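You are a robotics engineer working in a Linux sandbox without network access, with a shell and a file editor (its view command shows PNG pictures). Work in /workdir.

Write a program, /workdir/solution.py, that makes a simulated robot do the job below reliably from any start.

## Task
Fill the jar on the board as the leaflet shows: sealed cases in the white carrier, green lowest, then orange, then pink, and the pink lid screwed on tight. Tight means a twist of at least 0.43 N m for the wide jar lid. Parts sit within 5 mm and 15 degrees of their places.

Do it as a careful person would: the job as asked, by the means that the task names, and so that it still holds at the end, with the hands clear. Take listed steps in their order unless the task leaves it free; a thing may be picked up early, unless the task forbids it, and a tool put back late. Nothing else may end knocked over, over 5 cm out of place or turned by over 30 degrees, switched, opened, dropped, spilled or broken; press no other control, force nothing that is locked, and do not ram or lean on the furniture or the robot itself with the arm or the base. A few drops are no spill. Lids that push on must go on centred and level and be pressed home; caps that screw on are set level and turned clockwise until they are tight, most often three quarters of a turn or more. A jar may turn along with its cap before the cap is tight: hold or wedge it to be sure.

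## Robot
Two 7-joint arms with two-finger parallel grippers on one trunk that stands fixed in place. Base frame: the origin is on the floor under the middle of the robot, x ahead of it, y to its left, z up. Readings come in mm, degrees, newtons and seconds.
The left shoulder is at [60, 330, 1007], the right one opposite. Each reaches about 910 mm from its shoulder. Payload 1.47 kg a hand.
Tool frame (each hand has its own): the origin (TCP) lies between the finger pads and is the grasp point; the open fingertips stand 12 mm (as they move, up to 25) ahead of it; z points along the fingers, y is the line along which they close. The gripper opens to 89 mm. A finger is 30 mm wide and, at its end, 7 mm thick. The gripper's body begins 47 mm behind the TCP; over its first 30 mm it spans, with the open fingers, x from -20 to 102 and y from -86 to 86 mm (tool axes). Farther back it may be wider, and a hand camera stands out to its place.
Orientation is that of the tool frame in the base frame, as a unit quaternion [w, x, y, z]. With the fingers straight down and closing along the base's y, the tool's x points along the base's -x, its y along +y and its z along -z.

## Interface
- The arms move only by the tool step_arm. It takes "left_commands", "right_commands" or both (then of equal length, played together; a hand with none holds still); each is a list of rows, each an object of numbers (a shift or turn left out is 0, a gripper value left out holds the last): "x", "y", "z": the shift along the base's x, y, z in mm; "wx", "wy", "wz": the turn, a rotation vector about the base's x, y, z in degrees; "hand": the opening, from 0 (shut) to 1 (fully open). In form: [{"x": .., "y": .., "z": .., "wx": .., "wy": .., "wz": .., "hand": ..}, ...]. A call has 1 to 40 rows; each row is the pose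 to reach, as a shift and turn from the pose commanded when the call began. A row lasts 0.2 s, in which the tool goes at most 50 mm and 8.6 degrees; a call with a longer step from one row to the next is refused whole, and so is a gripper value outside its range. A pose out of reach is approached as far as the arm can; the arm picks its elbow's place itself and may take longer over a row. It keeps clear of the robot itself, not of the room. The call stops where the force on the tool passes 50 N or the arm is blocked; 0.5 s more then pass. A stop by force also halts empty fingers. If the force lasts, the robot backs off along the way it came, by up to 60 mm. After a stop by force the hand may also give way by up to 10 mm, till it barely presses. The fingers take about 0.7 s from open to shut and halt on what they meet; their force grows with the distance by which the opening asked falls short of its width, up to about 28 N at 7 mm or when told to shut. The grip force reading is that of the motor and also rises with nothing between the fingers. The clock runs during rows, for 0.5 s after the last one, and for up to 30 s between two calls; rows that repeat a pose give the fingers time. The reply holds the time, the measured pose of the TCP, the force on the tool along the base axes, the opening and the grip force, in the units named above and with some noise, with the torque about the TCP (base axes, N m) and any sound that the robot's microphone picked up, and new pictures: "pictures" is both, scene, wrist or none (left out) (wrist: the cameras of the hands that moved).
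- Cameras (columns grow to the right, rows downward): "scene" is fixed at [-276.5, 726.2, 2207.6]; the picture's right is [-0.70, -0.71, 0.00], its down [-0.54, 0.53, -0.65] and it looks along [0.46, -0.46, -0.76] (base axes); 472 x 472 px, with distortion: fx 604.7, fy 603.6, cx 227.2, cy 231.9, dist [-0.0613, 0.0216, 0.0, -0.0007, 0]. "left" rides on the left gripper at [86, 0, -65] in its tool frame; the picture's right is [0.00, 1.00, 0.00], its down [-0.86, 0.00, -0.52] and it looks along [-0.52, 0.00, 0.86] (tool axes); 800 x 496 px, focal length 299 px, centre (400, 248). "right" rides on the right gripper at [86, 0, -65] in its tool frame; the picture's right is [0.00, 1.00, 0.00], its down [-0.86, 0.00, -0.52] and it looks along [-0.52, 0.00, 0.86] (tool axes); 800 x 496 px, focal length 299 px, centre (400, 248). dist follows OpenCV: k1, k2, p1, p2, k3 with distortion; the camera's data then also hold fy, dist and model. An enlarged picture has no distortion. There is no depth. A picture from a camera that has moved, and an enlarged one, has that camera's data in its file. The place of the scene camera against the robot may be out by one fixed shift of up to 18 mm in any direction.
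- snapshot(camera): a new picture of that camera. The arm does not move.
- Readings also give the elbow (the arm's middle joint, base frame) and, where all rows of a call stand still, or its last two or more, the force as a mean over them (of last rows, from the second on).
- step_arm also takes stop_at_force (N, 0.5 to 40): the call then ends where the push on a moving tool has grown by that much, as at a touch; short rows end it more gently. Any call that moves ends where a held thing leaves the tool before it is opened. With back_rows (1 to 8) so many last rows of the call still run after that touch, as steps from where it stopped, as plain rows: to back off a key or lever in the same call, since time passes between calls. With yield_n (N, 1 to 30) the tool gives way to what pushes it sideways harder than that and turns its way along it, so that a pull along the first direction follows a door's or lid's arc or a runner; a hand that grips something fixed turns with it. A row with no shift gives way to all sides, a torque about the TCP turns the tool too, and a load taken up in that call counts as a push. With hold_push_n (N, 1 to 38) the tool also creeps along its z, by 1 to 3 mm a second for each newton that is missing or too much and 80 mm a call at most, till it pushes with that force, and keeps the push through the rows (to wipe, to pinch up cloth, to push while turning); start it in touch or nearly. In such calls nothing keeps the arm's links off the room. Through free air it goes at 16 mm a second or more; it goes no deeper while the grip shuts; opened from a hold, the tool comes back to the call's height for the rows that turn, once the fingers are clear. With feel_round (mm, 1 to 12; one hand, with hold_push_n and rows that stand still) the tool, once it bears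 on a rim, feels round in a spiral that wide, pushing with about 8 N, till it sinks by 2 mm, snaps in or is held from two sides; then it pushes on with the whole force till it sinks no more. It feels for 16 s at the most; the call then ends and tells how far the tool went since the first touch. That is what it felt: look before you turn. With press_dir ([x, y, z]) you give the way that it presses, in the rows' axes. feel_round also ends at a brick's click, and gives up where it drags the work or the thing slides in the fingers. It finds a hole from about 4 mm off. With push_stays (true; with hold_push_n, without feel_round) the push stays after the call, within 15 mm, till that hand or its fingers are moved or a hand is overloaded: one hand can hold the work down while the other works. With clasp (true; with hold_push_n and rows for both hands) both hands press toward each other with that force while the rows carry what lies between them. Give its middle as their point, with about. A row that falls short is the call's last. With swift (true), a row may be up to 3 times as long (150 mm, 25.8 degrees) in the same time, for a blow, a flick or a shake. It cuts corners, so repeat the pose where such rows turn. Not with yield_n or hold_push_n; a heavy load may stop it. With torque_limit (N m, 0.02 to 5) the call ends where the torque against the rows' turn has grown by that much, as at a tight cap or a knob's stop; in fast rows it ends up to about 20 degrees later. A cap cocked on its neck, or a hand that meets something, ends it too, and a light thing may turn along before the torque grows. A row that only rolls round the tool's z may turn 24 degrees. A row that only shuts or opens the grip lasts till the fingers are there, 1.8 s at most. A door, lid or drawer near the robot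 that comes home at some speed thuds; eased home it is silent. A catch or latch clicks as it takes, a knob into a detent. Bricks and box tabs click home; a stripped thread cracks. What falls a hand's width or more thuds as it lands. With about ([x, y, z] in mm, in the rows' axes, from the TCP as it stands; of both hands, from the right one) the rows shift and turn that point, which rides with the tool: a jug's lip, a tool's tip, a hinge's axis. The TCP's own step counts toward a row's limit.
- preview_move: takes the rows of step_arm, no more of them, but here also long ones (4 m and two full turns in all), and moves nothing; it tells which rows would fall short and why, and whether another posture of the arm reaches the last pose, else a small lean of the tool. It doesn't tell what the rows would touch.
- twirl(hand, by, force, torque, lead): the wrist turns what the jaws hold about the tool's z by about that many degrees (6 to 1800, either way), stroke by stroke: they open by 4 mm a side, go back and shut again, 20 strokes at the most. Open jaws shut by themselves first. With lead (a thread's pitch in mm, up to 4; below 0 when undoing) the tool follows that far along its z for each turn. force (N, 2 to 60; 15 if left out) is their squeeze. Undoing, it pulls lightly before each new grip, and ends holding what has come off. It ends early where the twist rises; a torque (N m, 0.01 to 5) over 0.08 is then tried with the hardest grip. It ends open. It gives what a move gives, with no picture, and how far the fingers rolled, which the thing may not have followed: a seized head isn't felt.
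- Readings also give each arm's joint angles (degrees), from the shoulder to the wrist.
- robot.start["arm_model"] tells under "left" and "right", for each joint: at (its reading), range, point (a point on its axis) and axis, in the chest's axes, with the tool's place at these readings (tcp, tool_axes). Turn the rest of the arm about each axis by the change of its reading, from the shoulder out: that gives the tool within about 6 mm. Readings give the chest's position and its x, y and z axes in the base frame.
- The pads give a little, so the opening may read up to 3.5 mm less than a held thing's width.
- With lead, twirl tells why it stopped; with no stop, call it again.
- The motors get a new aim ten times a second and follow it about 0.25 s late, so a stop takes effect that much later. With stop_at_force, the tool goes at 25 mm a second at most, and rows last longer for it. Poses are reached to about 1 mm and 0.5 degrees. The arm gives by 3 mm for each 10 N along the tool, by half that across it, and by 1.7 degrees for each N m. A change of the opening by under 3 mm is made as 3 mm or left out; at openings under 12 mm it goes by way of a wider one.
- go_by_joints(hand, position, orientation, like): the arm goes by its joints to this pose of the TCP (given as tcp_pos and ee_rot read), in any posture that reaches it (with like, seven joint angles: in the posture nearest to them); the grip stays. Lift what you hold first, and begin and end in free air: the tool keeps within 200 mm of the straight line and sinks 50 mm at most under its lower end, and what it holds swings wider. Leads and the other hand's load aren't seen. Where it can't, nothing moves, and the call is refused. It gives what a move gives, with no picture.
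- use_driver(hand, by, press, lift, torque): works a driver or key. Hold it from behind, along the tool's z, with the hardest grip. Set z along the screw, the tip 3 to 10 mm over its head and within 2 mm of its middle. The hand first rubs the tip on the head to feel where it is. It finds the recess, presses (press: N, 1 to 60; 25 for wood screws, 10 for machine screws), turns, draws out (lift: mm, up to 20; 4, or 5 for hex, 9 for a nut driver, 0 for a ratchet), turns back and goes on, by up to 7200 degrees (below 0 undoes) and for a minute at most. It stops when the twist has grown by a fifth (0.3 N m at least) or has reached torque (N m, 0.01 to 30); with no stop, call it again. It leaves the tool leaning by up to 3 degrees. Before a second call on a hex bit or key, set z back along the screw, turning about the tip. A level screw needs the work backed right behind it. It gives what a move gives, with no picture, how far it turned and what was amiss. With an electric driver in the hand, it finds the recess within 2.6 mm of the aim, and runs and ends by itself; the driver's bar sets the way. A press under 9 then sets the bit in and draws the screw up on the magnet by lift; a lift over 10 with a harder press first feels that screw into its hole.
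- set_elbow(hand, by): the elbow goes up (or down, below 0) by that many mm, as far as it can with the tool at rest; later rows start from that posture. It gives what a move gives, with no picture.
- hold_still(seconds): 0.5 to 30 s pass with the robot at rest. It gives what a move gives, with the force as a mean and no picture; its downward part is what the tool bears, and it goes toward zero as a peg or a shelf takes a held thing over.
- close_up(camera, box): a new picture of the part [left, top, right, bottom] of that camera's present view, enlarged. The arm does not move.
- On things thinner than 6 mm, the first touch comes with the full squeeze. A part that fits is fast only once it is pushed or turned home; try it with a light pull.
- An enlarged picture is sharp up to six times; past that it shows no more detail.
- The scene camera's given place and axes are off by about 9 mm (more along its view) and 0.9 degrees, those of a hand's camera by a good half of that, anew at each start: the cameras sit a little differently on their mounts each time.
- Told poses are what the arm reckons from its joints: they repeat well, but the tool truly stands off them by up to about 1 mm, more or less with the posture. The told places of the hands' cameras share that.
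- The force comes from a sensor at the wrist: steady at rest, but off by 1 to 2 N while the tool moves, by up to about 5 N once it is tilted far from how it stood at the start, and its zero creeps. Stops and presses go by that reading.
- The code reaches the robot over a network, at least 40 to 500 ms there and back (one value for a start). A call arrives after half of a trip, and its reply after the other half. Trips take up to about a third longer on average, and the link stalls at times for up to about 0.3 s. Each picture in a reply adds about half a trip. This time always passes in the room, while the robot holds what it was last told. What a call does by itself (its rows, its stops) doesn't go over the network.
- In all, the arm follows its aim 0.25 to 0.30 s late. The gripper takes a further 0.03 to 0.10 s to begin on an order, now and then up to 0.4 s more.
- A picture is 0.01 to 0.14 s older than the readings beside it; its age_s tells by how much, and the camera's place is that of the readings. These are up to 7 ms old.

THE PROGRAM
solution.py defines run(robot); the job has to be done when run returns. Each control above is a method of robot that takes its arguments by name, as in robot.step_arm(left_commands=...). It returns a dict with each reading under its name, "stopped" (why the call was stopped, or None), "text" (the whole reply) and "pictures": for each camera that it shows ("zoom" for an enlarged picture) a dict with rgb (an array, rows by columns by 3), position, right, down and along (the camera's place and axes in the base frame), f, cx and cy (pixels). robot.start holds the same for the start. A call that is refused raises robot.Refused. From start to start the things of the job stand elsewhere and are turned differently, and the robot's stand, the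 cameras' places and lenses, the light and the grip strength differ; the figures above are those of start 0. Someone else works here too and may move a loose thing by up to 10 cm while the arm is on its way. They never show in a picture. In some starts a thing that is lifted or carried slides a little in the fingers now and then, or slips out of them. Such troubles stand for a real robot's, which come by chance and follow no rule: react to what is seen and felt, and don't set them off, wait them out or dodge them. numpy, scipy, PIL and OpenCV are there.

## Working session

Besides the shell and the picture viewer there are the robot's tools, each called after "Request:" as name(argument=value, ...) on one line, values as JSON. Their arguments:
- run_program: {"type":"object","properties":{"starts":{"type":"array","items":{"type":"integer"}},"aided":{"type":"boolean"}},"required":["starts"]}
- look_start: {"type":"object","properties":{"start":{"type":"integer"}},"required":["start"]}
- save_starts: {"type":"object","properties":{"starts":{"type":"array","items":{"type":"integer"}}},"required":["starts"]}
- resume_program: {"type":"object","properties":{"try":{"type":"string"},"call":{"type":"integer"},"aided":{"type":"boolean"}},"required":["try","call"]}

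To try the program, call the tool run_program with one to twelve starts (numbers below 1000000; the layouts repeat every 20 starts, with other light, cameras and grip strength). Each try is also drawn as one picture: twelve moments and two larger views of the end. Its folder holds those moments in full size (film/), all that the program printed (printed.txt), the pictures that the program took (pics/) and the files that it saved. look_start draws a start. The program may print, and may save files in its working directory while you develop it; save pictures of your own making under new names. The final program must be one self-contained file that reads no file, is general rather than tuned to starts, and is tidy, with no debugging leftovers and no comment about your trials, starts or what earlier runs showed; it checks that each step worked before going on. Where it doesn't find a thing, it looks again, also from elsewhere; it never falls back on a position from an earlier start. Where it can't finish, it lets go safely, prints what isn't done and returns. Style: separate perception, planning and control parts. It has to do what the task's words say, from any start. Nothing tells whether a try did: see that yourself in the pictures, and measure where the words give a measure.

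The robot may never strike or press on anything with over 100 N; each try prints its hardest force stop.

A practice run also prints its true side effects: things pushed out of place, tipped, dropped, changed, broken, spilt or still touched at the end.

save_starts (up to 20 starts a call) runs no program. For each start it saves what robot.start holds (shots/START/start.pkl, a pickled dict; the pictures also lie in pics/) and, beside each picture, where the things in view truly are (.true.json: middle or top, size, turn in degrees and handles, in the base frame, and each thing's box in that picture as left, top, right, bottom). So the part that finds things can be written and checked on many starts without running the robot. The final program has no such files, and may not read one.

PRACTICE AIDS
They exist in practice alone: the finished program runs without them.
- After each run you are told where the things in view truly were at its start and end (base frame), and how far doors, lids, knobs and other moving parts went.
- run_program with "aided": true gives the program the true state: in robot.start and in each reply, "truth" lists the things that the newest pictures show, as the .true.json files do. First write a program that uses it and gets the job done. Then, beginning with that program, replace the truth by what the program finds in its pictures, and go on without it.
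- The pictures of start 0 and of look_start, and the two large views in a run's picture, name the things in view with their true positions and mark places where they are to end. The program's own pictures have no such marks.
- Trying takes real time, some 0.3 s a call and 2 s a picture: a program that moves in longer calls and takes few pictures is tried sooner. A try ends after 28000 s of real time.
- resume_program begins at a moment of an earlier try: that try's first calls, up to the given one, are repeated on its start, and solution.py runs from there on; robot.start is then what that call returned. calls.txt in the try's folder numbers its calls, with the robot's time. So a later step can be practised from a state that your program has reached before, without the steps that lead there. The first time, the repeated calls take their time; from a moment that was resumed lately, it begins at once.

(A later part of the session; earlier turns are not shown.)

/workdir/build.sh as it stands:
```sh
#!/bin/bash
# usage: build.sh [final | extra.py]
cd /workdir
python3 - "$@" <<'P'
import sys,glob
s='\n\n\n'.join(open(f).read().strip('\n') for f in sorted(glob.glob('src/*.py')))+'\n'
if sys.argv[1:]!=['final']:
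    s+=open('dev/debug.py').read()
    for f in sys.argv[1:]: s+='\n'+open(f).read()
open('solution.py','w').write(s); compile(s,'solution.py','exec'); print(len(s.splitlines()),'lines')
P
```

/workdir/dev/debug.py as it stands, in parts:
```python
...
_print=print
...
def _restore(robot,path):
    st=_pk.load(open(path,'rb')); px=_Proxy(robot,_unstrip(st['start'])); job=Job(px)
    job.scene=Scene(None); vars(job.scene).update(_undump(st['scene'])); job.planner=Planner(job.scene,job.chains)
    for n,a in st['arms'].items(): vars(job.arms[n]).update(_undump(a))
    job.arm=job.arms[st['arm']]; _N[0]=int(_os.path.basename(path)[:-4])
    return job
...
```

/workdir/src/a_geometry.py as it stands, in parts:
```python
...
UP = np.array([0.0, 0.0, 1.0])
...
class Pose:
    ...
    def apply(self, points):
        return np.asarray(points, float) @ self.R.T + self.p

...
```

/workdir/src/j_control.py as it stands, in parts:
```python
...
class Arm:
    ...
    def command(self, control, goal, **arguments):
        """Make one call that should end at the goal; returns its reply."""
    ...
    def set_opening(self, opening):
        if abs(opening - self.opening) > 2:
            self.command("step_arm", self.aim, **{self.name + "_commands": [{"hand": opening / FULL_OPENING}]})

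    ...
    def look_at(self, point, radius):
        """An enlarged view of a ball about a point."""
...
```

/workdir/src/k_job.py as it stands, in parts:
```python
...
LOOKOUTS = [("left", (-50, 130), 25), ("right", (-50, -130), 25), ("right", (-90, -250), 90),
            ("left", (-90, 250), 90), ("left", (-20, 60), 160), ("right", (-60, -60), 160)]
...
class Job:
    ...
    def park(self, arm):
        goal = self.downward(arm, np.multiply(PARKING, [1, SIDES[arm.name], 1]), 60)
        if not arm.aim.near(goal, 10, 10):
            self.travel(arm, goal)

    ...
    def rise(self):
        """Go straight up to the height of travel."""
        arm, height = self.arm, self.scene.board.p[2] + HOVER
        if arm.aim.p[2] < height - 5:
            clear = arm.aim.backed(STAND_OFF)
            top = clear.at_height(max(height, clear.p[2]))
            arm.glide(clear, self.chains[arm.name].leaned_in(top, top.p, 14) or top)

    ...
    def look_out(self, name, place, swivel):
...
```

```bash
cd /workdir; cat src/f_find.py; cat dev/debug.py; cat exp/drop1.py; ls runs exp dev; nproc
```

```text
# =====================================================================================
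# Perception: finding the parts
# =====================================================================================


def hidden(view, points):
    """Which points lie outside the picture or behind the hand."""
    flat = points.reshape(-1, 3)
    out = ~view.shows(view.project(flat))
    for solid, where in view.screens:
        pixels = view.project(where.apply(solid.corners))
        mask = np.zeros(view.rgb.shape[:2], np.uint8)
        cv2.fillConvexPoly(mask, cv2.convexHull(np.clip(pixels, -1e4, 1e4).astype(np.int32)), 1)
        out |= sample(cv2.dilate(mask, np.ones((5, 5))), view.project(flat)) > 0
    return out.reshape(points.shape[:-1])


def sweep(views, outline, z, xs, ys):
    """How well a flat outline at height z matches the pictures at each place of a grid."""
    step = xs[1] - xs[0]
    cells = np.round(outline.points[:, :2] / step).astype(int)
    pad = np.abs(cells).max(0)
    gx, gy = (np.arange(-p, len(a) + p) * step + a[0] for a, p in zip((xs, ys), pad))
    plane = grid(gx, gy, [z]).reshape(len(gx), len(gy), 3)
    normals = outline.tangents[:, 1::-1] * [1, -1]
    normals = normals * np.sign((normals * outline.outward[:, :2]).sum(1))[:, None]
    score = np.zeros((len(xs), len(ys)), np.float32)
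    for view in views:
        top = cv2.GaussianBlur(sample(view.log, view.project(plane)), (0, 0), 0.8)
        seen = ndimage.binary_erosion(~hidden(view, plane), iterations=2)
        slopes = np.concatenate(np.gradient(top, axis=(0, 1)), axis=2) * seen[..., None]
        for (i, j), normal, contrast in zip(cells + pad, normals, outline.contrast):
            direction = np.outer(normal, contrast).ravel().astype(np.float32)
            score += np.tanh(slopes[i:i + len(xs), j:j + len(ys)] @ direction / 0.025)
    return score / (len(cells) * len(views))


def peaks(score, xs, ys, count, apart):
    size = int(apart / (xs[1] - xs[0]))
    spots = np.argwhere(score == ndimage.maximum_filter(score, size))
    spots = sorted(spots, key=lambda ij: -score[tuple(ij)])[:count]
    return [(score[i, j], xs[i], ys[j]) for i, j in spots]


def find_board(views, heights=np.arange(737.0, 790.0, 8.0)):
    """The board's frame, from its edges, the chocks and the jar's foot."""
    chocks = joined(polygon(chock.corners[[1, 3, 7, 5]], 3, BRIGHTER) for chock in CHOCKS)
    pattern = BOARD_EDGES + chocks + polygon(JAR_FOOT.corners[8:], 3, away_from("white"))
    xs, ys = np.arange(300.0, 850.0, 4.0), np.arange(-300.0, 300.0, 4.0)
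    _, x, y, z = max(peaks(sweep(views, pattern, z, xs, ys), xs, ys, 1, 40)[0] + (z,) for z in heights)
    return fit_outline(views, lambda view, pose: BOARD_EDGES + JAR_MODEL.outline(view, pose),
                       Pose([x, y, z]), [10, 10, 10, 0, 0, 3], [8, 6, 4, 3, 2], tolerance=1.2)


def fit_jar(views, pose, freedom=(3, 3, 2, 0, 0, 1)):
    return fit_outline(views, jar_outline, pose, freedom, [3, 2, 1.2, 0.8], faint=0.03, tolerance=0.5)


def chroma(view):
    return view.log @ TO_CHROMA.T.astype(np.float32) - view.board_chroma.astype(np.float32)


def board_chroma(view, board):
    """The colour of the bare board as this camera sees it."""
    points = board.apply(grid(np.arange(*BOARD_X, 6.0), np.arange(*BOARD_Y, 6.0), [0]))
    return np.median(sample(view.log, view.project(points[~hidden(view, points)])), axis=0) @ TO_CHROMA.T


def colour_mask(view, colour):
    u, v = np.moveaxis(cv2.GaussianBlur(chroma(view), (0, 0), 0.7), 2, 0)
    tint = u + 0.4 * v  # the same in warm and in cool light
    return {"green": tint < -0.5,
            "orange": (u > 0.27) & (v < 0.1 - 0.6 * u) & (u > -0.4 * v),
            "pink": (tint > 0.5) & (v > 0.15),
            "lid": (tint > 0.13) & (tint < 0.45) & (v > 0.1 + 0.3 * u)}[colour]


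def blobs(view, colour, z, areas):
    """Convex hulls of the patches of a colour whose size (mm², at height z) lies within `areas`."""
    size = max(1, int(1.5 * view.scale(view.on_level(view.size / 2, z)))) | 1
    mask = cv2.morphologyEx(colour_mask(view, colour).astype(np.uint8), cv2.MORPH_OPEN, np.ones((size, size)))
    mask = cv2.morphologyEx(mask, cv2.MORPH_CLOSE, np.ones((size + 2, size + 2)))
    found = []
    for contour in cv2.findContours(mask, cv2.RETR_EXTERNAL, cv2.CHAIN_APPROX_SIMPLE)[0]:
        hull = cv2.convexHull(contour)[:, 0].astype(float)
        middle = view.on_level((hull.min(0) + hull.max(0)) / 2, z)
        slant = view.camera.local(middle)[2] / np.linalg.norm(middle - view.camera.p)
        if areas[0] < cv2.contourArea(hull.astype(np.float32)) * slant / view.scale(middle) ** 2 < areas[1]:
            found.append((hull, middle))
    return found


def leanings(tilts):
    """Turns that lean the z axis by each of the tilts, toward all sides."""
    return np.array([turn(tilt * heading(side)) for tilt in tilts
                     for side in np.linspace(0, 360, max(1, round(26 * np.sin(np.radians(tilt)))), endpoint=False)])


CASE_TURNS = np.array([lean @ turn([0, 0, yaw]) for lean in leanings([0, 13, 26, 40, 90, 154, 167, 180])
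                       for yaw in range(0, 360, 10)])
LID_TURNS = leanings([0, 6, 12, 18])


def match_hull(view, hull, middle, solid, turns):
    """For each turn of a solid, where it best fills a patch's hull, and by how much (mm) it misses."""
    ray = unit(middle - view.camera.p)
    across = unit(np.cross(view.camera.R[:, 1], ray))
    axes = np.c_[across, np.cross(ray, across), ray]
    ways = heading(np.arange(0, 360, 15.0))[:, :2]
    seen = view.rays(hull) @ axes
    reach = (seen[:, :2] / seen[:, 2:] @ ways.T).max(0) + 0.5 / view.f
    distance = np.linalg.norm(middle - view.camera.p)
    corners = (solid.corners @ turns.transpose(0, 2, 1) @ axes).astype(np.float32)
    model = (corners[..., :2] / (distance + corners[..., 2:]) @ ways.T.astype(np.float32)).max(1)
    design = np.concatenate([np.broadcast_to(ways, model.shape + (2,)), model[..., None]], axis=2)
    normal = design.transpose(0, 2, 1)
    answer = np.linalg.solve(normal @ design, (normal @ reach)[..., None])
    miss = np.sqrt((((design @ answer)[..., 0] - reach) ** 2).mean(1)) * distance
    answer = answer[..., 0]
    places = view.camera.p + np.c_[answer[:, :2], np.ones(len(turns))] @ axes.T * distance / answer[:, 2:]
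    return places, miss


def seal_match(view, colour, places, turns):
    """For each pose of a case: paleness where its seals would be, less that beside them."""
    paleness = np.clip(1 - chroma(view) @ np.float32(CHROMA[colour]) / np.sum(np.square(CHROMA[colour])), 0, 1)
    score = np.zeros(len(turns))
    for corners, facing in ((SEAL_TOP, UP), (SEAL_SIDE, heading(0))):
        middle = corners.mean(0)
        on = middle + 0.6 * (np.r_[corners, [middle]] - middle)
        beside = np.concatenate([middle + 0.3 * (corners - middle) + [0, side, 0] for side in (-8, 8)])
        values = sample(paleness, view.project(places[:, None] + np.r_[on, beside] @ turns.transpose(0, 2, 1)))
        shown = (unit(view.camera.p - places) * (turns @ facing)).sum(1)
        score += (values[:, :len(on)].mean(1) - values[:, len(on):].mean(1) - 0.25) * np.clip(2 * shown - 0.2, 0, 1)
    return score


def find_cases(view, colour, z, wanted, turns=CASE_TURNS, tries=2):
    """The cases of a colour in one picture; `wanted` picks the patches by their place."""
    found = []
    for hull, middle in blobs(view, colour, z, (450, 2300)):
        if not wanted(middle):
            continue
        places, miss = match_hull(view, hull, middle, CASE_BODY, turns)
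        cost = miss - 1.5 * seal_match(view, colour, places, turns) + 0.15 * (1 - turns[:, 2, 2])
        fits = []
        for _ in range(tries):
            best = np.argmin(cost)
            fits.append(MODELS[colour].fit([view], Pose(places[best], turns[best]), (4, 4, 6, 12, 12, 10)))
            cost[(turns * turns[best]).sum((1, 2)) > 1 + 2 * np.cos(np.radians(20))] = np.inf
        found.append(max(fits, key=lambda fit: fit.support + 0.2 * sealed(view, colour, fit.pose)))
    return found


def sealed(view, colour, pose):
    return seal_match(view, colour, pose.p[None], pose.R[None])[0]


def edge_score(view, outline, pose, reach=1.0):
    """Share of an outline that has an edge of the picture close by."""
    pixels, normals = project_outline(view, pose, outline)
    scale = view.scale(pose.p)
    strength = find_edges(view, pixels, normals, outline.contrast, max(reach * scale, 1.0), max(scale, 1.0))[1]
    return float(np.mean(view.shows(pixels) * strength / (strength + 0.04))) if len(outline) else 0.0


def find_carrier(views, z, xs, ys, wanted):
    """The upright carrier, by its disc and then its pins and post."""
    disc = circle(50.5, 0, 48, OFF_WHITE)
    disc_model = Model(CARRIER_MODEL.bodies[:1])
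    fits = [Fit(Pose(), 0.0)]
    spots = [(x, y) for _, x, y in peaks(sweep(views, disc, z + 3, xs, ys), xs, ys, 8, 40) if wanted([x, y, z])]
    for x, y in spots[:3]:
        place = fit_outline(views, disc_model.outline, Pose([x, y, z]), [4, 4, 4, 0, 0, 0], [4, 3, 2],
                            faint=0.04, tolerance=1.0).pose.p
        pose = max((Pose.level(place, yaw) for yaw in range(0, 120, 3)),
                   key=lambda at: sum(edge_score(view, CARRIER_MODEL.outline(view, at), at) for view in views))
        fits.append(CARRIER_MODEL.fit(views, pose, (4, 4, 3, 0, 0, 5)))
    return max(fits, key=lambda fit: fit.support)


def find_lid(view, z, wanted):
    """The lid, lying on or near the height z."""
    fits = [Fit(Pose(), 0.0)]
    for hull, middle in blobs(view, "lid", z + LID_SKIRT, (5000, 18000)):
        if wanted(middle):
            places, miss = match_hull(view, hull, middle - LID_SKIRT * UP, LID_CAP, LID_TURNS)
            best = np.argmin(miss)
            for pose in (Pose(places[best], LID_TURNS[best]), Pose(middle - LID_SKIRT * UP)):
                fits.append(LID_MODEL.fit([view], pose, (10, 10, 8, 6, 6, 0), (8, 5, 3, 2, 1.2, 0.8)))
    return max(fits, key=lambda fit: fit.support)


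# ---------------- development layer (not part of the final program) ----------------
import pickle as _pk, time as _time, os as _os, traceback as _tb
np.set_printoptions(suppress=True, precision=1, linewidth=200)
_LOG=[None]; _N=[0]; _T=[0.0]; _JOB=[None]
def _log(*a):
    if _LOG[0] is None: _LOG[0]=open('log.txt','w')
    print('[%3d %5.1f]'%(_N[0],_T[0]),*a,file=_LOG[0],flush=True)
def _ps(p): return '%s yaw %.1f tilt %.1f'%(p.p,p.yaw,p.tilt)
def _strip(r):
    r=dict(r)
    if r.get('pictures'): r['pictures']={k:{a:(b if a!='rgb' else cv2.imencode('.png',b)[1]) for a,b in p.items()} for k,p in r['pictures'].items()}
    return r
class _Proxy:
    def __init__(s,robot,start):
        s._r=robot; s.start=start; s.Refused=robot.Refused; s._f=open('replies.pkl','wb'); _pk.dump(('start',{},_strip(start)),s._f)
    def __getattr__(s,name):
        fn=getattr(s._r,name)
        def call(**kw):
            _N[0]+=1
            try: r=fn(**kw)
            except s.Refused as e:
                _log('REFUSED',name,e); _pk.dump((name,kw,str(e)),s._f); s._f.flush(); raise
            _T[0]=r.get('time_s',_T[0]) or _T[0]
            _pk.dump((name,kw,_strip(r)),s._f); s._f.flush()
            return r
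        return call
_cmd=Arm.command
def _command(self,control,goal,**kw):
    class R:
        Refused=self.robot.Refused
    box={}; rob=self.robot
    def f(**k): box['r']=getattr(rob,control)(**k); return box['r']
    r_=R(); setattr(r_,control,f); self.robot=r_
    try: return _cmd(self,control,goal,**kw)
    finally:
        self.robot=rob
        if 'r' in box:
            r=box['r']; n=self.name; t=r['text']
            extra=t[t.index('chest axes'):].split('\n',1)[1:] if 'chest axes' in t else []
            e=goal.step_to(self.pose) if goal else np.zeros(6)
            _log(n[0],control[:4],'touch' if 'stop_at_force' in kw else '',self.pose.p,'err',e,'open',self.opening,'F',r[n+'_ft_force'],'T',r[n+'_ft_torque'],'j7 %.0f'%self.joints[6],r['stopped'] or '',' '.join(extra).strip() if control!='twirl' else t)
Arm.command=_command
_view=Arm.view
def _v(self,picture):
    before=self.pose; v=_view(self,picture); _log('   view',self.name[0],'f %.0f'%v.f,'pose drift',before.step_to(self.pose)); return v
Arm.view=_v
_fit=Model.fit; _depth=[0]
def _f(self,views,pose,freedom,*a):
    fit=_fit(self,views,pose,freedom,*a)
    if not _depth[0]: _log('   fit',[k for k,m in MODELS.items() if m is self],'sup %.2f'%fit.support,_ps(fit.pose),'moved',pose.step_to(fit.pose))
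    return fit
Model.fit=_f
_spot=Scene.spot
def _s(self,view,kind,within):
    _depth[0]+=1
    try: fits=_spot(self,view,kind,within)
    finally: _depth[0]-=1
    for f in fits:
        if f.support>0: _log('   spot',kind,'sup %.2f'%f.support,_ps(f.pose),'rested',self.rested(Thing(kind,f.pose),view.camera.p).p,'seal %.2f'%sealed(view,kind,f.pose) if kind in LAYERS else '')
    return fits
Scene.spot=_s
def _wrapfit(name):
    fn=globals()[name]
    def g(*a,**k):
        fit=fn(*a,**k); _log('  ',name,'sup %.2f'%fit.support,_ps(fit.pose if name!='measure_mount' else NOMINAL_MOUNT.inverse()*fit.pose)); return fit
    globals()[name]=g
for _n in('fit_jar','find_board','measure_mount'): _wrapfit(_n)
def _wrapplan(name):
    fn=getattr(Planner,name)
    def g(self,*a):
        t=_time.time(); m=fn(self,*a)
        _log('   plan',name,'%.1fs'%(_time.time()-t),m and (m.arm,m.thing.kind,_ps(m.thing.pose),'grip',BAY_GRIPS.index(m.grip) if m.grip in BAY_GRIPS else 'slant %.0f'%slant(m.grip),'bay',m.bay,'goal',_ps(m.goal)))
        return m
    setattr(Planner,name,g)
for _n in('case_move','knob_move'): _wrapplan(_n)
_print=print
def print(*a,**k):
    if 'file' not in k: _log('PRINT',*a); a=('[%d]'%_N[0],)+a
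    _print(*a,**k)
def _dumpable(o):
    if isinstance(o,Pose): return ('Pose',o.p,o.R)
    if isinstance(o,Thing): return ('Thing',o.kind,_dumpable(o.pose))
    if isinstance(o,list): return [_dumpable(x) for x in o]
    if isinstance(o,dict): return {k:_dumpable(x) for k,x in o.items()}
    return o
def _undump(o):
    if isinstance(o,tuple) and len(o)==3 and isinstance(o[0],str) and o[0]=='Pose': return Pose(o[1],o[2])
    if isinstance(o,tuple) and len(o)==3 and isinstance(o[0],str) and o[0]=='Thing': return Thing(o[1],_undump(o[2]))
    if isinstance(o,list): return [_undump(x) for x in o]
    if isinstance(o,dict): return {k:_undump(x) for k,x in o.items()}
    return o
def _checkpoint(job):
    if job.scene is None: return
    st=dict(scene=_dumpable(vars(job.scene)),arm=job.arm.name,start=_strip(job.arm.robot.start),
            arms={n:_dumpable({k:(v if k!='finger_pictures' else [0,0,0]) for k,v in vars(a).items() if k!='robot'}) for n,a in job.arms.items()})
    _os.makedirs('ck',exist_ok=True); _pk.dump(st,open('ck/%d.pkl'%_N[0],'wb'))
def _unstrip(r):
    r=dict(r)
    if r.get('pictures'): r['pictures']={k:{a:(b if a!='rgb' else cv2.imdecode(b,-1)) for a,b in p.items()} for k,p in r['pictures'].items()}
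    return r
def _restore(robot,path):
    st=_pk.load(open(path,'rb')); px=_Proxy(robot,_unstrip(st['start'])); job=Job(px)
    job.scene=Scene(None); vars(job.scene).update(_undump(st['scene'])); job.planner=Planner(job.scene,job.chains)
    for n,a in st['arms'].items(): vars(job.arms[n]).update(_undump(a))
    job.arm=job.arms[st['arm']]; _N[0]=int(_os.path.basename(path)[:-4])
    return job
def _wrapstep(name):
    fn=getattr(Job,name)
    def g(self,*a,**k):
        _checkpoint(self); _log('=====',name,*[x for x in a if isinstance(x,(int,str))])
        try: return fn(self,*a,**k)
        finally: _checkpoint(self)
    setattr(Job,name,g)
for _n in('survey','place_carrier','pack_case','close_jar','recover'): _wrapstep(_n)
_run=run
def run(robot):
    t0=_time.time()
    try:
        if 'RESUME' in globals(): RESUME(robot)
        else: _run(_Proxy(robot,robot.start))
    except Exception:
        _log(_tb.format_exc()); _print(_tb.format_exc()[-600:])
    _print('calls',_N[0],'robot s',_T[0],'real s %.0f'%(_time.time()-t0))
def RESUME(robot):
    job=Job(_Proxy(robot,robot.start)); job.find_board(); job.survey(); sc=job.scene; P=job.planner
    job.persist(job.place_carrier)
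    def plan(cases):
        for c in cases:
            for a in job.arm_order():
                for g in BAY_GRIPS[:4]:
                    if P.can_take(a,c,g,c.pose):
                        for r in P.rests(a,c,g,[np.eye(3)],1):
                            j=job.chains[a].solve(r*g)
                            if abs(j[6])<100 and (r*g).R[0,0]<0.1: return Move(a,c,g,r)
    m=job.persist(job.take,'green',plan); job.lay_down(m.goal); arm=job.arm; home=m.goal
    side=0 if m.grip.R[0,0]>0 else 180
    pose=home
    V=[(4,10,39.2,0,36),(0,10,39.2,0,36),(4,10,52,0,36),(0,5.5,39.2,0,31.5),(4,10,39.2,5,36),(4,10,39.2,0,18)]
    def see(pose):
        v=arm.look_at(pose.p,42)
        fits=find_cases(v,'green',pose.p[2],lambda p:True,UPRIGHT_TURNS)
        return max(fits,key=lambda f:f.support).pose
    for k in range(48):
        inset,depth,op,pitch,h=V[k%len(V)]
        g=grip_at(CASE,[-inset,0,CASE_HEIGHT/2-depth],side)
        at=pose.levelled().at_height(sc.board.p[2]+9.1); th=Thing('green',at)
        arm.set_opening(45); arm.glide((at*g).backed(18),at*g); arm.seize(th,g); w=arm.opening
        rel=Pose(home.p+h*UP,home.R@turn([0,pitch,0]))
        arm.glide((at*g).backed(10),rel*g); arm.release(op)
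        pose=see(home); d=home.local(pose.p)
        _log('DROP',k%len(V),'%.1f %.1f %.1f %.1f %.1f'%(wrap(pose.yaw-home.yaw),d[0],d[1],pose.tilt,w))
dev:
ba.pkl
ba.py
base.py
debug.py
fake.py
kin.py
learn_fingers.py
lib.py
logs.py
mont.py
plantest.py
rect.py
see.py

exp:
drop1.py

runs:
002_start1
003_start1
004_start1
005_start1
006_start1
007_start1
009_start11
009_start14
009_start25
009_start28
009_start3
009_start35
010_start43
010_start45
010_start48
010_start51
011_start43
011_start45
011_start48
011_start51
012_start43
012_start44
012_start47
012_start48
2
```

```bash
cd /workdir; for s in 43 48; do tail -22 runs/011_start$s/log.txt | grep -v drift | cut -c1-230; ls runs/011_start$s runs/011_start$s/ck; tail -3 runs/011_start$s/calls.txt | cut -c1-300; done; cat dev/see.py; cat dev/lib.py
```

```text
[176 302.2]    fit ['pink'] sup 0.78 [498.1  34.8 812.9] yaw -60.6 tilt 0.2 moved [-0.4 -0.2 -0.7  0.  -0.2  0.4]
[176 302.2] ===== close_jar
[176 302.2]    plan knob_move 0.3s ('right', 'lid', '[ 450.3 -223.   760.7] yaw 0.7 tilt 8.3', 'grip', 'slant 0', 'bay', None, 'goal', '[486.6  60.  847.5] yaw 30.1 tilt 0.0')
[177 305.9] r go_b  [ 452.1 -225.5  925.4] err [0.5 0.9 0.1 0.2 0.2 0.2] open 38.8 F [0.1, 0.1, -0.1] T [0.01, 0.03, 0.0] j7 149  
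[178 308.0] r step  [ 451.4 -226.2  925.4] err [-0.2  0.2  0.1  0.2  0.2  0.2] open 45.9 F [0.0, 0.2, -0.1] T [0.0, 0.02, 0.0] j7 149  
[179 308.0]    spot lid sup 0.69 [ 454.3 -227.6  758.7] yaw 0.0 tilt 9.2 rested [ 454.6 -227.4  757.9] 
[179 308.0]    plan knob_move 0.2s ('right', 'lid', '[ 454.6 -227.4  757.9] yaw 0.0 tilt 9.2', 'grip', 'slant 0', 'bay', None, 'goal', '[486.6  60.  847.5] yaw -29.9 tilt 0.0')
[180 310.8] r step  [ 453.4 -240.3  836.5] err [-0.8 -0.1 -0.3  0.2  0.2 -0.1] open 45.9 F [0.1, 0.0, -0.4] T [0.04, 0.02, 0.01] j7 133  
[181 310.8]    fit ['lid'] sup 0.73 [ 454.2 -228.2  758.9] yaw 0.5 tilt 9.4 moved [-0.4 -0.8  0.9  0.2 -0.1  0.4]
[182 312.3] r step  [ 453.7 -239.6  825.5] err [-0.1 -0.2 -0.3 -0.1  0.2  0. ] open 45.9 F [-0.1, -0.3, -0.4] T [0.08, -0.01, -0.01] j7 131  
[183 313.9] r step touch [ 453.7 -235.7  807.9] err [-0.2  0.7 -0.1 -0.1  0.2  0. ] open 45.9 F [0.1, -0.1, -0.2] T [0.06, 0.02, 0.01] j7 130  
[184 315.3] r step  [ 453.9 -235.9  808.3] err [-0.   0.5  0.3 -0.1  0.2  0. ] open 27.5 F [0.3, -0.2, 0.1] T [0.05, 0.03, 0.01] j7 130  
[185 317.3] r step  [ 454.9 -231.8  924.9] err [ 0.5 -0.4 -0.4  0.2  0.1 -0.2] open 27.5 F [0.2, 0.2, -0.3] T [0.0, 0.04, 0.0] j7 149  
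[186 324.3] r go_b  [486.2  60.2 925.3] err [-0.4  0.2 -0.  -0.1 -0.  -0.2] open 27.5 F [0.0, 0.0, -0.4] T [0.03, 0.02, 0.01] j7 -151  
[187 324.3]    fit ['lid'] sup 0.58 [-0.3  0.  50.1] yaw 169.8 tilt 179.9 moved [-0.3  0.   0.3  0.1  0.  -0. ]
[187 324.3]    fit_jar sup 0.48 [486.9  59.  759.5] yaw -0.1 tilt 0.0
[188 325.9] r step  [486.7  58.9 912.3] err [ 0.1  0.1 -0.4 -0.2 -0.  -0.1] open 27.5 F [0.1, 0.0, -0.4] T [0.03, 0.03, 0.01] j7 -151  
[189 327.6] r step touch [486.8  59.3 899.2] err [ 0.2  0.5  9.5 -0.1 -0.1 -0.1] open 27.5 F [0.2, -0.1, -0.3] T [0.13, -0.03, -0.01] j7 -151 stopped in row 5 (right hand): the force on the tool changed by as much as was asked; th
runs/011_start43:
calls.txt
ck
film
film.png
log.txt
pics
printed.txt
replies.pkl
solution.py

runs/011_start43/ck:
109.pkl
12.pkl
125.pkl
143.pkl
159.pkl
176.pkl
189.pkl
28.pkl
4.pkl
44.pkl
60.pkl
77.pkl
93.pkl
187 324.6 s close_up
188 325.9 s step_arm
189 327.6 s step_arm
[179 265.8]    fit ['pink'] sup 0.69 [452.4 -11.1 813.4] yaw -59.9 tilt 0.2 moved [ 1.  -0.1 -0.8  0.2 -0.1  0.1]
[179 265.8] ===== close_jar
[179 265.8]    plan knob_move 0.2s ('left', 'lid', '[ 420.6 -200.5  759.2] yaw -0.0 tilt 0.0', 'grip', 'slant 0', 'bay', None, 'goal', '[438.3   9.6 847.2] yaw -0.1 tilt 0.0')
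[180 270.9] l go_b  [ 420.7 -200.9  925.1] err [ 0.1 -0.4  0.1 -0.  -0.3 -0.2] open 38.8 F [-0.3, 0.0, -0.1] T [-0.02, -0.04, 0.0] j7 160  head pan, tilt: [-3.9, 61.4]
[181 271.9] l step  [ 420.7 -200.8  925.1] err [ 0.1 -0.3  0.1 -0.  -0.3 -0.2] open 46.0 F [-0.2, 0.0, 0.0] T [-0.02, -0.02, 0.0] j7 160  head pan, tilt: [-3.9, 61.4]
[182 271.9]    spot lid sup 0.60 [ 421.  -201.   760.1] yaw -0.0 tilt 0.9 rested [ 421.1 -201.3  759.2] 
[182 271.9]    plan knob_move 0.1s ('left', 'lid', '[ 421.1 -201.3  759.2] yaw -0.0 tilt 0.0', 'grip', 'slant 0', 'bay', None, 'goal', '[438.3   9.6 847.2] yaw -0.1 tilt 0.0')
[183 274.0] l step  [ 421.5 -201.5  840.2] err [ 0.4 -0.2  1.2 -0.1 -0.2 -0.2] open 46.0 F [0.1, -0.2, 0.4] T [0.01, 0.02, 0.0] j7 160  head pan, tilt: [-3.9, 61.4]
[184 274.0]    fit ['lid'] sup 0.69 [ 420.3 -201.   759.8] yaw -0.3 tilt 0.3 moved [-0.7  0.3  0.7 -0.2  0.2 -0.2]
[185 275.0] l step  [ 420.3 -201.   828.2] err [-0.   0.   0.5 -0.  -0.3  0.1] open 46.0 F [0.0, 0.2, 0.1] T [-0.04, 0.01, 0.0] j7 160  head pan, tilt: [-3.9, 61.4]
[186 276.5] l step touch [ 420.4 -201.2  809.9] err [ 0.1 -0.2  0.2 -0.  -0.3  0.1] open 46.0 F [0.2, -0.1, 0.3] T [-0.01, 0.02, 0.0] j7 161  head pan, tilt: [-3.9, 61.4]
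[187 277.7] l step  [ 420.4 -201.3  810. ] err [ 0.1 -0.3  0.3 -0.  -0.3  0.1] open 27.6 F [0.2, -0.2, 0.5] T [0.01, -0.02, 0.0] j7 161  head pan, tilt: [-3.9, 61.4]
[188 279.6] l step  [ 420.6 -201.   924.7] err [-0.5  0.3 -0.3 -0.  -0.3 -0.2] open 27.6 F [-0.1, 0.1, -0.5] T [-0.02, -0.02, 0.0] j7 160  head pan, tilt: [-3.9, 61.4]
[189 281.3] l go_b  [438.1  10.3 925.3] err [-0.2  0.7  0.3 -0.1  0.1 -0.1] open 27.6 F [-0.1, -0.3, -0.2] T [0.03, -0.02, 0.0] j7 145  head pan, tilt: [-3.9, 61.4]
[190 281.3]    fit ['lid'] sup 0.62 [-0.5 -0.  49.9] yaw 14.9 tilt 179.4 moved [-0.5 -0.   0.1  0.3  0.5 -0.1]
[190 281.3]    fit_jar sup 0.47 [437.3  11.7 759.1] yaw -0.1 tilt 0.0
[191 282.4] l step  [436.9  12.  912.2] err [ 0.1 -0.6  0.2 -0.2 -0.1 -0. ] open 27.6 F [-0.2, -0.1, -0.1] T [-0.01, -0.02, 0.01] j7 145  head pan, tilt: [-3.9, 61.4]
[192 284.1] l step touch [437.4  11.8 898.8] err [ 0.6 -0.8  9.8 -0.3 -0.1 -0. ] open 27.6 F [-0.3, 0.2, 0.4] T [-0.04, 0.04, 0.01] j7 144 stopped in row 5 (left hand): the force on the tool changed by as much as was asked; the co
stopped in row 5 (left hand): the force on the tool changed by as much as was asked; the commanded pose now lies on the row's line, as far along as the tool got
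runs/011_start48:
calls.txt
ck
film
film.png
log.txt
pics
printed.txt
replies.pkl
solution.py

runs/011_start48/ck:
108.pkl
12.pkl
125.pkl
141.pkl
157.pkl
179.pkl
192.pkl
28.pkl
4.pkl
44.pkl
60.pkl
76.pkl
92.pkl
190 281.4 s close_up
191 282.4 s step_arm
192 284.1 s step_arm
exec(open('/workdir/dev/lib.py').read())
def replies(d):
    out=[]
    with open(d+'/replies.pkl','rb') as f:
        while True:
            try: out.append(pickle.load(f))
            except EOFError: return out
def picture(R,n):
    p=dict(list(R[n][2]['pictures'].values())[0]); p['rgb']=cv2.imdecode(p['rgb'],-1); return p
def rundir(a): return a if '/' in a else sorted(glob.glob('/workdir/runs/*_start'+a))[-1]
if __name__=='__main__':
    ims=[]; cols=3; sc=0.66
    for a in sys.argv[1:]:
        if a[0]=='c': cols=int(a[1:]); continue
        if a[0]=='s': sc=float(a[1:]); continue
        d,ns=a.split(':'); R=replies(rundir(d))
        for n in ns.split(','):
            im=show_img(View(picture(R,int(n)),Pose())); ims.append(text(cv2.resize(im,None,fx=sc,fy=sc,interpolation=cv2.INTER_AREA),f'{d}:{n}'))
    tile(ims,cols)
import sys,glob,pickle,os,time,json
for _f in sorted(glob.glob('/workdir/src/*.py')):
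    exec(compile(open(_f).read(),_f,'exec'),globals())
from PIL import Image
np.set_printoptions(suppress=True,precision=2,linewidth=170)
def load(f): return pickle.load(open(f,'rb'))
def told(p): return Pose(p['position'],Rotation.from_matrix(np.c_[p['right'],p['down'],p['along']]).as_matrix())
def show_img(view,s=1):
    im=view.rgb; im=np.clip(255*(im/np.percentile(im,98))**0.8,0,255).astype(np.uint8)
    return cv2.resize(im,None,fx=s,fy=s,interpolation=cv2.INTER_CUBIC) if s!=1 else im.copy()
def dots(im,px,c=(0,255,255),s=1,r=1):
    for u in px:
        if np.all(np.abs(u)<1e4): cv2.circle(im,(int(round(((u[0]+.5)*s-.5)*16)),int(round(((u[1]+.5)*s-.5)*16))),int(r*16),c,-1,cv2.LINE_AA,4)
    return im
def tile(ims,cols,out='/tmp/a.png'):
    h=max(i.shape[0] for i in ims);w=max(i.shape[1] for i in ims)
    W=np.zeros((h*((len(ims)+cols-1)//cols),w*cols,3),np.uint8)
    for k,i in enumerate(ims): W[h*(k//cols):h*(k//cols)+i.shape[0],w*(k%cols):w*(k%cols)+i.shape[1]]=i if i.ndim==3 else i[...,None]
    Image.fromarray(W).save(out)
def text(im,t,xy=(4,16),c=(255,255,0),s=0.5):
    cv2.putText(im,t,tuple(int(v) for v in xy),0,s,(0,0,0),3); cv2.putText(im,t,tuple(int(v) for v in xy),0,s,c,1); return im
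def qpose(p,q): return Pose(p,Rotation.from_quat([*q[1:],q[0]]).as_matrix())
_mounts={}
def mount_of(d,h):
    f=f'{d}/{h}_mount.pkl'
    if not os.path.exists(f):
        if os.path.exists(f'{d}/{h}_s0.pkl'): ps=[load(g) for g in (f'{d}/{h}_s0.pkl',f'{d}/{h}_s1.pkl') if os.path.exists(g)]
        else: ps=[load('/workdir/shots/%s/start.pkl'%d.split('start')[-1])['pictures'][h]]
        m=measure_mount(ps); pickle.dump((m.pose.p,m.pose.R),open(f,'wb'))
    return Pose(*load(f))
def dview(d,name,src='told'):
    p=load(f'{d}/{name}.pkl'); h=p['cam']
    T=told(p)*NOMINAL_MOUNT.inverse() if src=='told' else qpose(p[h+'_p'],p[h+'_q'])
    v=View(p,T*mount_of(d,h)); v.tool=T; return v
def truth(d,name): return [t for t in load(d+'/truth.pkl') if t['name']==name]
DS=['/workdir/runs/009_start%d'%n for n in(25,3,28,14)]
def rectify(v,pose,half,s=4,grid_=10,hy=None):
    hy=hy or half
    g=np.stack(np.meshgrid(np.arange(-half,half,1/s)+.5/s,-(np.arange(-hy,hy,1/s)+.5/s)),-1)
    im=sample(show_img(v),v.project(pose.apply(np.concatenate([g,g[...,:1]*0],-1)))).copy()
    if grid_:
        o=im.copy()
        for k in range(-int(half//grid_),int(half//grid_)+1):
            x=int((half+k*grid_)*s); cv2.line(o,(x,0),(x,im.shape[0]),(0,255,255),1)
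            if k%2==0: cv2.putText(im,str(k*grid_),(x-8,10),0,.35,(255,0,0),1)
        for k in range(-int(hy//grid_),int(hy//grid_)+1):
            y=int((hy-k*grid_)*s); cv2.line(o,(0,y),(im.shape[1],y),(0,255,255),1)
            if k%2==0: cv2.putText(im,str(k*grid_),(0,y+4),0,.35,(255,0,0),1)
        im=(im*.8+o*.2).astype(np.uint8)
    return im
def shot_truth(n):
    T={}
    for m in (n%20,n%20+20):
        for c in('scene','left','right'):
            t=json.load(open(f'/workdir/shots/{m}/pics/000_{c}.true.json'))
            for x in t['things']:
                k=(x['name'],)+tuple(np.round(x['centre']))
                if not any(k[0]==o[0] and np.linalg.norm(np.subtract(k[1:],o[1:]))<5 for o in T): T[k]=x
    return list(T.values())
def shot_view(n,h):
    s=load(f'/workdir/shots/{n}/start.pkl'); f=f'/workdir/shots/{n}/{h}_mount.pkl'
    if not os.path.exists(f):
        m=measure_mount([s['pictures'][h]]); pickle.dump((m.pose.p,m.pose.R),open(f,'wb'))
    T=qpose(s[h+'_tcp_pos'],s[h+'_ee_rot']); v=View(s['pictures'][h],T*Pose(*load(f))); v.tool=T; return v
def scatter(sets,xr,yr,size=700,step=0.25):
    im=np.full((size,size,3),255,np.uint8)
    f=lambda x,y:(int((x-xr[0])/(xr[1]-xr[0])*size),int(size-(y-yr[0])/(yr[1]-yr[0])*size))
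    for x in np.arange(xr[0],xr[1],step): cv2.line(im,f(x,yr[0]),f(x,yr[1]),(220,220,220)); cv2.putText(im,'%.2f'%x,(f(x,0)[0],size-4),0,.35,(0,0,0))
    for y in np.arange(yr[0],yr[1],step): cv2.line(im,f(xr[0],y),f(xr[1],y),(220,220,220)); cv2.putText(im,'%.2f'%y,(0,f(0,y)[1]),0,.35,(0,0,0))
    for c,X in sets:
        for x,y in X: cv2.circle(im,f(x,y),2,c,-1)
    return im
def descend(x,score,scales,steps=(0.6,0.3,0.3,0.15)):
    score(x,True); best=score(x)
    for st in steps:
        for k in x:
            for sg in(1,-1):
                moved=False
                while True:
                    y=dict(x); y[k]+=sg*st*scales.get(k,1); s=score(y)
                    if s<=best: break
                    best,x,moved=s,y,True
                if moved: break
        score(x,True); best=score(x)
    return x
```

```bash
cd /workdir; cat > exp/tw1.py <<'E'
def RESUME(robot):
    import glob
    t=robot.start['time_s']
    ck='/workdir/runs/011_start43/ck/189.pkl' if t>300 else '/workdir/runs/011_start48/ck/192.pkl'
    job=_restore(robot,ck); arm=job.arm; sc=job.scene
    arm.look_at(sc.board.apply(90*UP),90)
    arm.held=None
    for k in range(3):
        r=arm.command('twirl',None,hand=arm.name,by=720,force=20,torque=0.6,lead=3.0)
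        _print(r['text'][r['text'].index('chest axes'):], r['stopped'], [k for k in r])
        arm.look_at(sc.board.apply(90*UP),90)
        if r['stopped']: break
    arm.set_opening(46); job.rise()
    arm.look_at(sc.board.apply(90*UP),90)
    for lo in LOOKOUTS[:2]:
        job.look_out(*lo); job.arm.look_at(sc.board.apply(70*UP),90)
    job.park(job.arm)
E
./build.sh exp/tw1.py
```

```text
1680 lines
```

Request:
resume_program(try="011_start43", call=189)

```text
start 43: the program ran to its end; ended at 376 s after 17 calls; force stops 0; side effects: none; picture: runs/013_start43/film.png
truly, at the start (base frame, mm): case carrier middle [312.0, 87.0, 805.0], turned 89.0 degrees; sealed case middle [501.0, 232.0, 770.0], turned 52.0 degrees; sealed case middle [425.0, 241.0, 770.0], turned -141.0 degrees; sealed case middle [276.0, -55.0, 765.0], turned -79.0 degrees; sealed case middle [413.0, 172.0, 770.0], turned 108.0 degrees; sealed case middle [384.0, -14.0, 770.0], turned -46.0 degrees; sealed case middle [421.0, -88.0, 770.0], turned -178.0 degrees; sealed case middle [478.0, 353.0, 765.0], turned 109.0 degrees; sealed case middle [487.0, -94.0, 770.0], turned 163.0 degrees; sealed case middle [284.0, 194.0, 767.0], turned 125.0 degrees; wide jar lid middle [455.0, -231.0, 780.0], turned 97.0 degrees; wide jar middle [487.0, 60.0, 810.0], turned -90.0 degrees; case lid middle [603.0, 392.0, 769.0], turned to -0.0 degrees (shut 0.0, open 170.0); jar board middle [427.0, 60.0, 759.0], turned -90.0 degrees; spare case middle [603.0, 392.0, 759.0], turned -96.0 degrees; case lid middle [655.0, 385.0, 769.0], turned to -0.0 degrees (shut 0.0, open 170.0)
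truly, at the end (base frame, mm): case carrier middle [487.0, 59.0, 809.0], turned 59.0 degrees; sealed case middle [500.0, 34.0, 778.0], turned 28.0 degrees; sealed case middle [502.0, 84.0, 778.0], turned 137.0 degrees; sealed case middle [459.0, 59.0, 778.0], turned -90.0 degrees; sealed case middle [500.0, 37.0, 796.0], turned 29.0 degrees; sealed case middle [501.0, 83.0, 796.0], turned 145.0 degrees; sealed case middle [461.0, 56.0, 796.0], turned -90.0 degrees; sealed case middle [501.0, 83.0, 813.0], turned 149.0 degrees; sealed case middle [459.0, 60.0, 813.0], turned -91.0 degrees; wide jar lid middle [488.0, 59.0, 867.0], turned 161.0 degrees
truly, parts that move: case lid turns from 0 (shut) to 170 (open) degrees: -0 at the start, -0 to -0 on the way, -0 at the end; case lid turns from 0 (shut) to 170 (open) degrees: -0 at the start, -0 to -0 on the way, -0 at the end; case lid turns from 0 (shut) to 170 (open) degrees: -0 at the start, -0 to -0 on the way, -0 at the end; case lid turns from 0 (shut) to 170 (open) degrees: -0 at the start, -0 to -0 on the way, -0 at the end
chest axes: [[1.0, 0.0, 0.0], [0.0, 1.0, 0.0], [0.0, 0.0, 1.0]]
fingers rolled: 318.0
strokes: 4
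stopped: the twist at the wrist rose to the torque asked for the twist at the wrist rose to the torque asked for ['stopped', 'text', 'time_s', 'left_tcp_pos', 'left_ee_rot', 'left_ft_force', 'left_mean force', 'left_ft_torque', 'left_opening', 'left_grip_force', 'left_joint angles', 'left_elbow', 'right_tcp_pos', 'right_ee_rot', 'right_ft_force', 'right_mean force', 'right_ft_torque', 'right_opening', 'right_grip_force', 'right_joint angles', 'right_elbow', 'chest position', 'chest axes', 'fingers rolled', 'strokes', 'pictures']
calls 206 robot s 375.6 real s 115
```

```bash
cd /workdir; grep -v drift runs/013_start43/log.txt | cut -c1-260 | head -50; python3 dev/see.py 43:1,3,6,10,15 c3 2>&1 | tail -3; cat runs/013_start43/calls.txt | tail -18
```

```text
[191 356.5] r twir  [488.2  59.1 896.2] err [0. 0. 0. 0. 0. 0.] open 41.1 F [0.2, 0.0, -0.1] T [0.02, 0.05, 0.0] j7 -13 the twist at the wrist rose to the torque asked for time_s: 356.5
left_tcp_pos: [280.1, 390.2, 1280.4]
left_ee_rot: [0.002, -0.612, 0.791, -0.001]
left_ft_force: [0.1, 0.8, 0.3]
left_mean force: [0.0, 0.75, 0.33]
left_ft_torque: [-0.12, 0.02, 0.0]
left_opening: 39.1
left_grip_force: 0.1
left_joint angles: [-12.6, -30.6, -1.3, 90.0, -0.7, 120.4, -118.7]
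left_elbow: [-42.1, 308.0, 1285.8]
right_tcp_pos: [488.2, 59.1, 896.2]
right_ee_rot: [0.0, 0.892, 0.452, 0.002]
right_ft_force: [0.2, 0.0, -0.1]
right_mean force: [0.17, 0.01, -0.12]
right_ft_torque: [0.02, 0.05, 0.0]
right_opening: 41.1
right_grip_force: 0.0
right_joint angles: [45.3, 24.3, -3.6, 96.8, 1.7, 58.8, -12.7]
right_elbow: [181.0, -213.1, 1253.0]
chest position: [-0.0, -0.0, 1007.1]
chest axes: [[1.0, 0.0, 0.0], [0.0, 1.0, 0.0], [0.0, 0.0, 1.0]]
fingers rolled: 318.0
strokes: 4
stopped: the twist at the wrist rose to the torque asked for
[193 358.2] r step  [488.2  59.1 896.2] err [0. 0. 0. 0. 0. 0.] open 46.2 F [0.2, 0.1, -0.2] T [0.02, 0.04, 0.0] j7 -13  
[194 359.6] r step  [488.1  58.9 927. ] err [ 0.  -0.1  0.8  0.   0.   0. ] open 46.2 F [0.4, 0.1, -0.1] T [0.02, 0.08, -0.01] j7 -12  
[196 363.2] r go_b  [ 280.  -390.2 1279.8] err [ 0.  -0.2 -0.2 -0.1  0.1 -0.2] open 46.2 F [0.2, 0.0, -0.2] T [0.02, 0.05, 0.0] j7 -119  
[197 365.1] l go_b  [ 437.2  188.8 1008.7] err [ 0.2 -0.3 -0.8  0.3  0.3 -0. ] open 38.8 F [0.0, 0.8, 0.2] T [-0.13, 0.0, 0.02] j7 -159  
[198 366.5] l step  [ 437.2  189.1 1009.6] err [ 0.2  0.   0.1 -0.   0.1 -0.1] open 88.7 F [-0.2, 0.6, 0.2] T [-0.1, -0.03, 0.0] j7 -159  
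[201 369.3] l go_b  [ 279.9  390.1 1280.1] err [-0.1  0.1  0.1 -0.2 -0.1  0.2] open 88.7 F [-0.1, 0.8, -0.2] T [-0.13, 0.0, 0.0] j7 -119  
[202 371.2] r go_b  [ 436.2  -70.6 1009. ] err [-0.6  0.3 -0.5 -0.4  0.3 -0. ] open 46.2 F [0.2, 0.4, -0.2] T [-0.02, 0.06, 0.0] j7 -158  
[203 372.6] r step  [ 436.9  -70.2 1009.8] err [ 0.1  0.7  0.3 -0.2  0.1 -0.1] open 88.4 F [0.2, 0.3, -0.1] T [-0.01, 0.05, -0.01] j7 -157  
[206 375.6] r go_b  [ 279.7 -390.5 1280.8] err [-0.3 -0.5  0.8  0.1 -0.1 -0.1] open 88.4 F [0.0, 0.0, -0.4] T [0.03, 0.03, 0.0] j7 -119  
189 327.6 s step_arm
190 328.0 s close_up
191 356.5 s twirl
192 356.8 s close_up
193 358.2 s step_arm
194 359.6 s step_arm
195 359.9 s close_up
196 363.2 s go_by_joints
197 365.1 s go_by_joints
198 366.5 s step_arm
199 366.7 s snapshot
200 367.2 s close_up
201 369.3 s go_by_joints
202 371.2 s go_by_joints
203 372.6 s step_arm
204 372.8 s snapshot
205 373.3 s close_up
206 375.6 s go_by_joints
```

View /workdir/runs/013_start43/film.png

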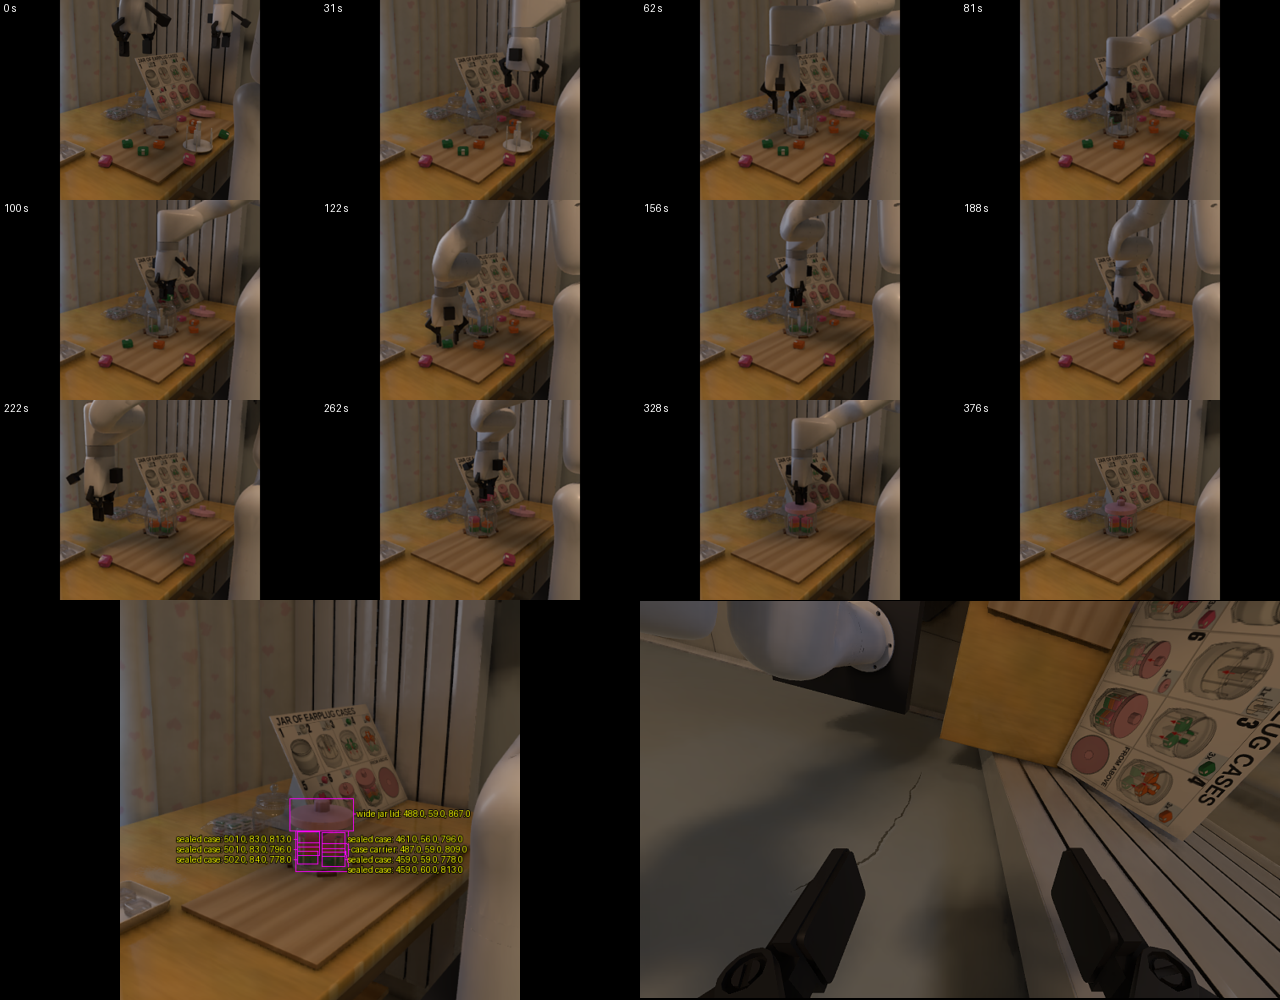

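```bash
cd /workdir; python3 dev/see.py 43:1,3,6,11,16 c2 s0.8 2>&1 | tail -3
```

```text
(no output)
```

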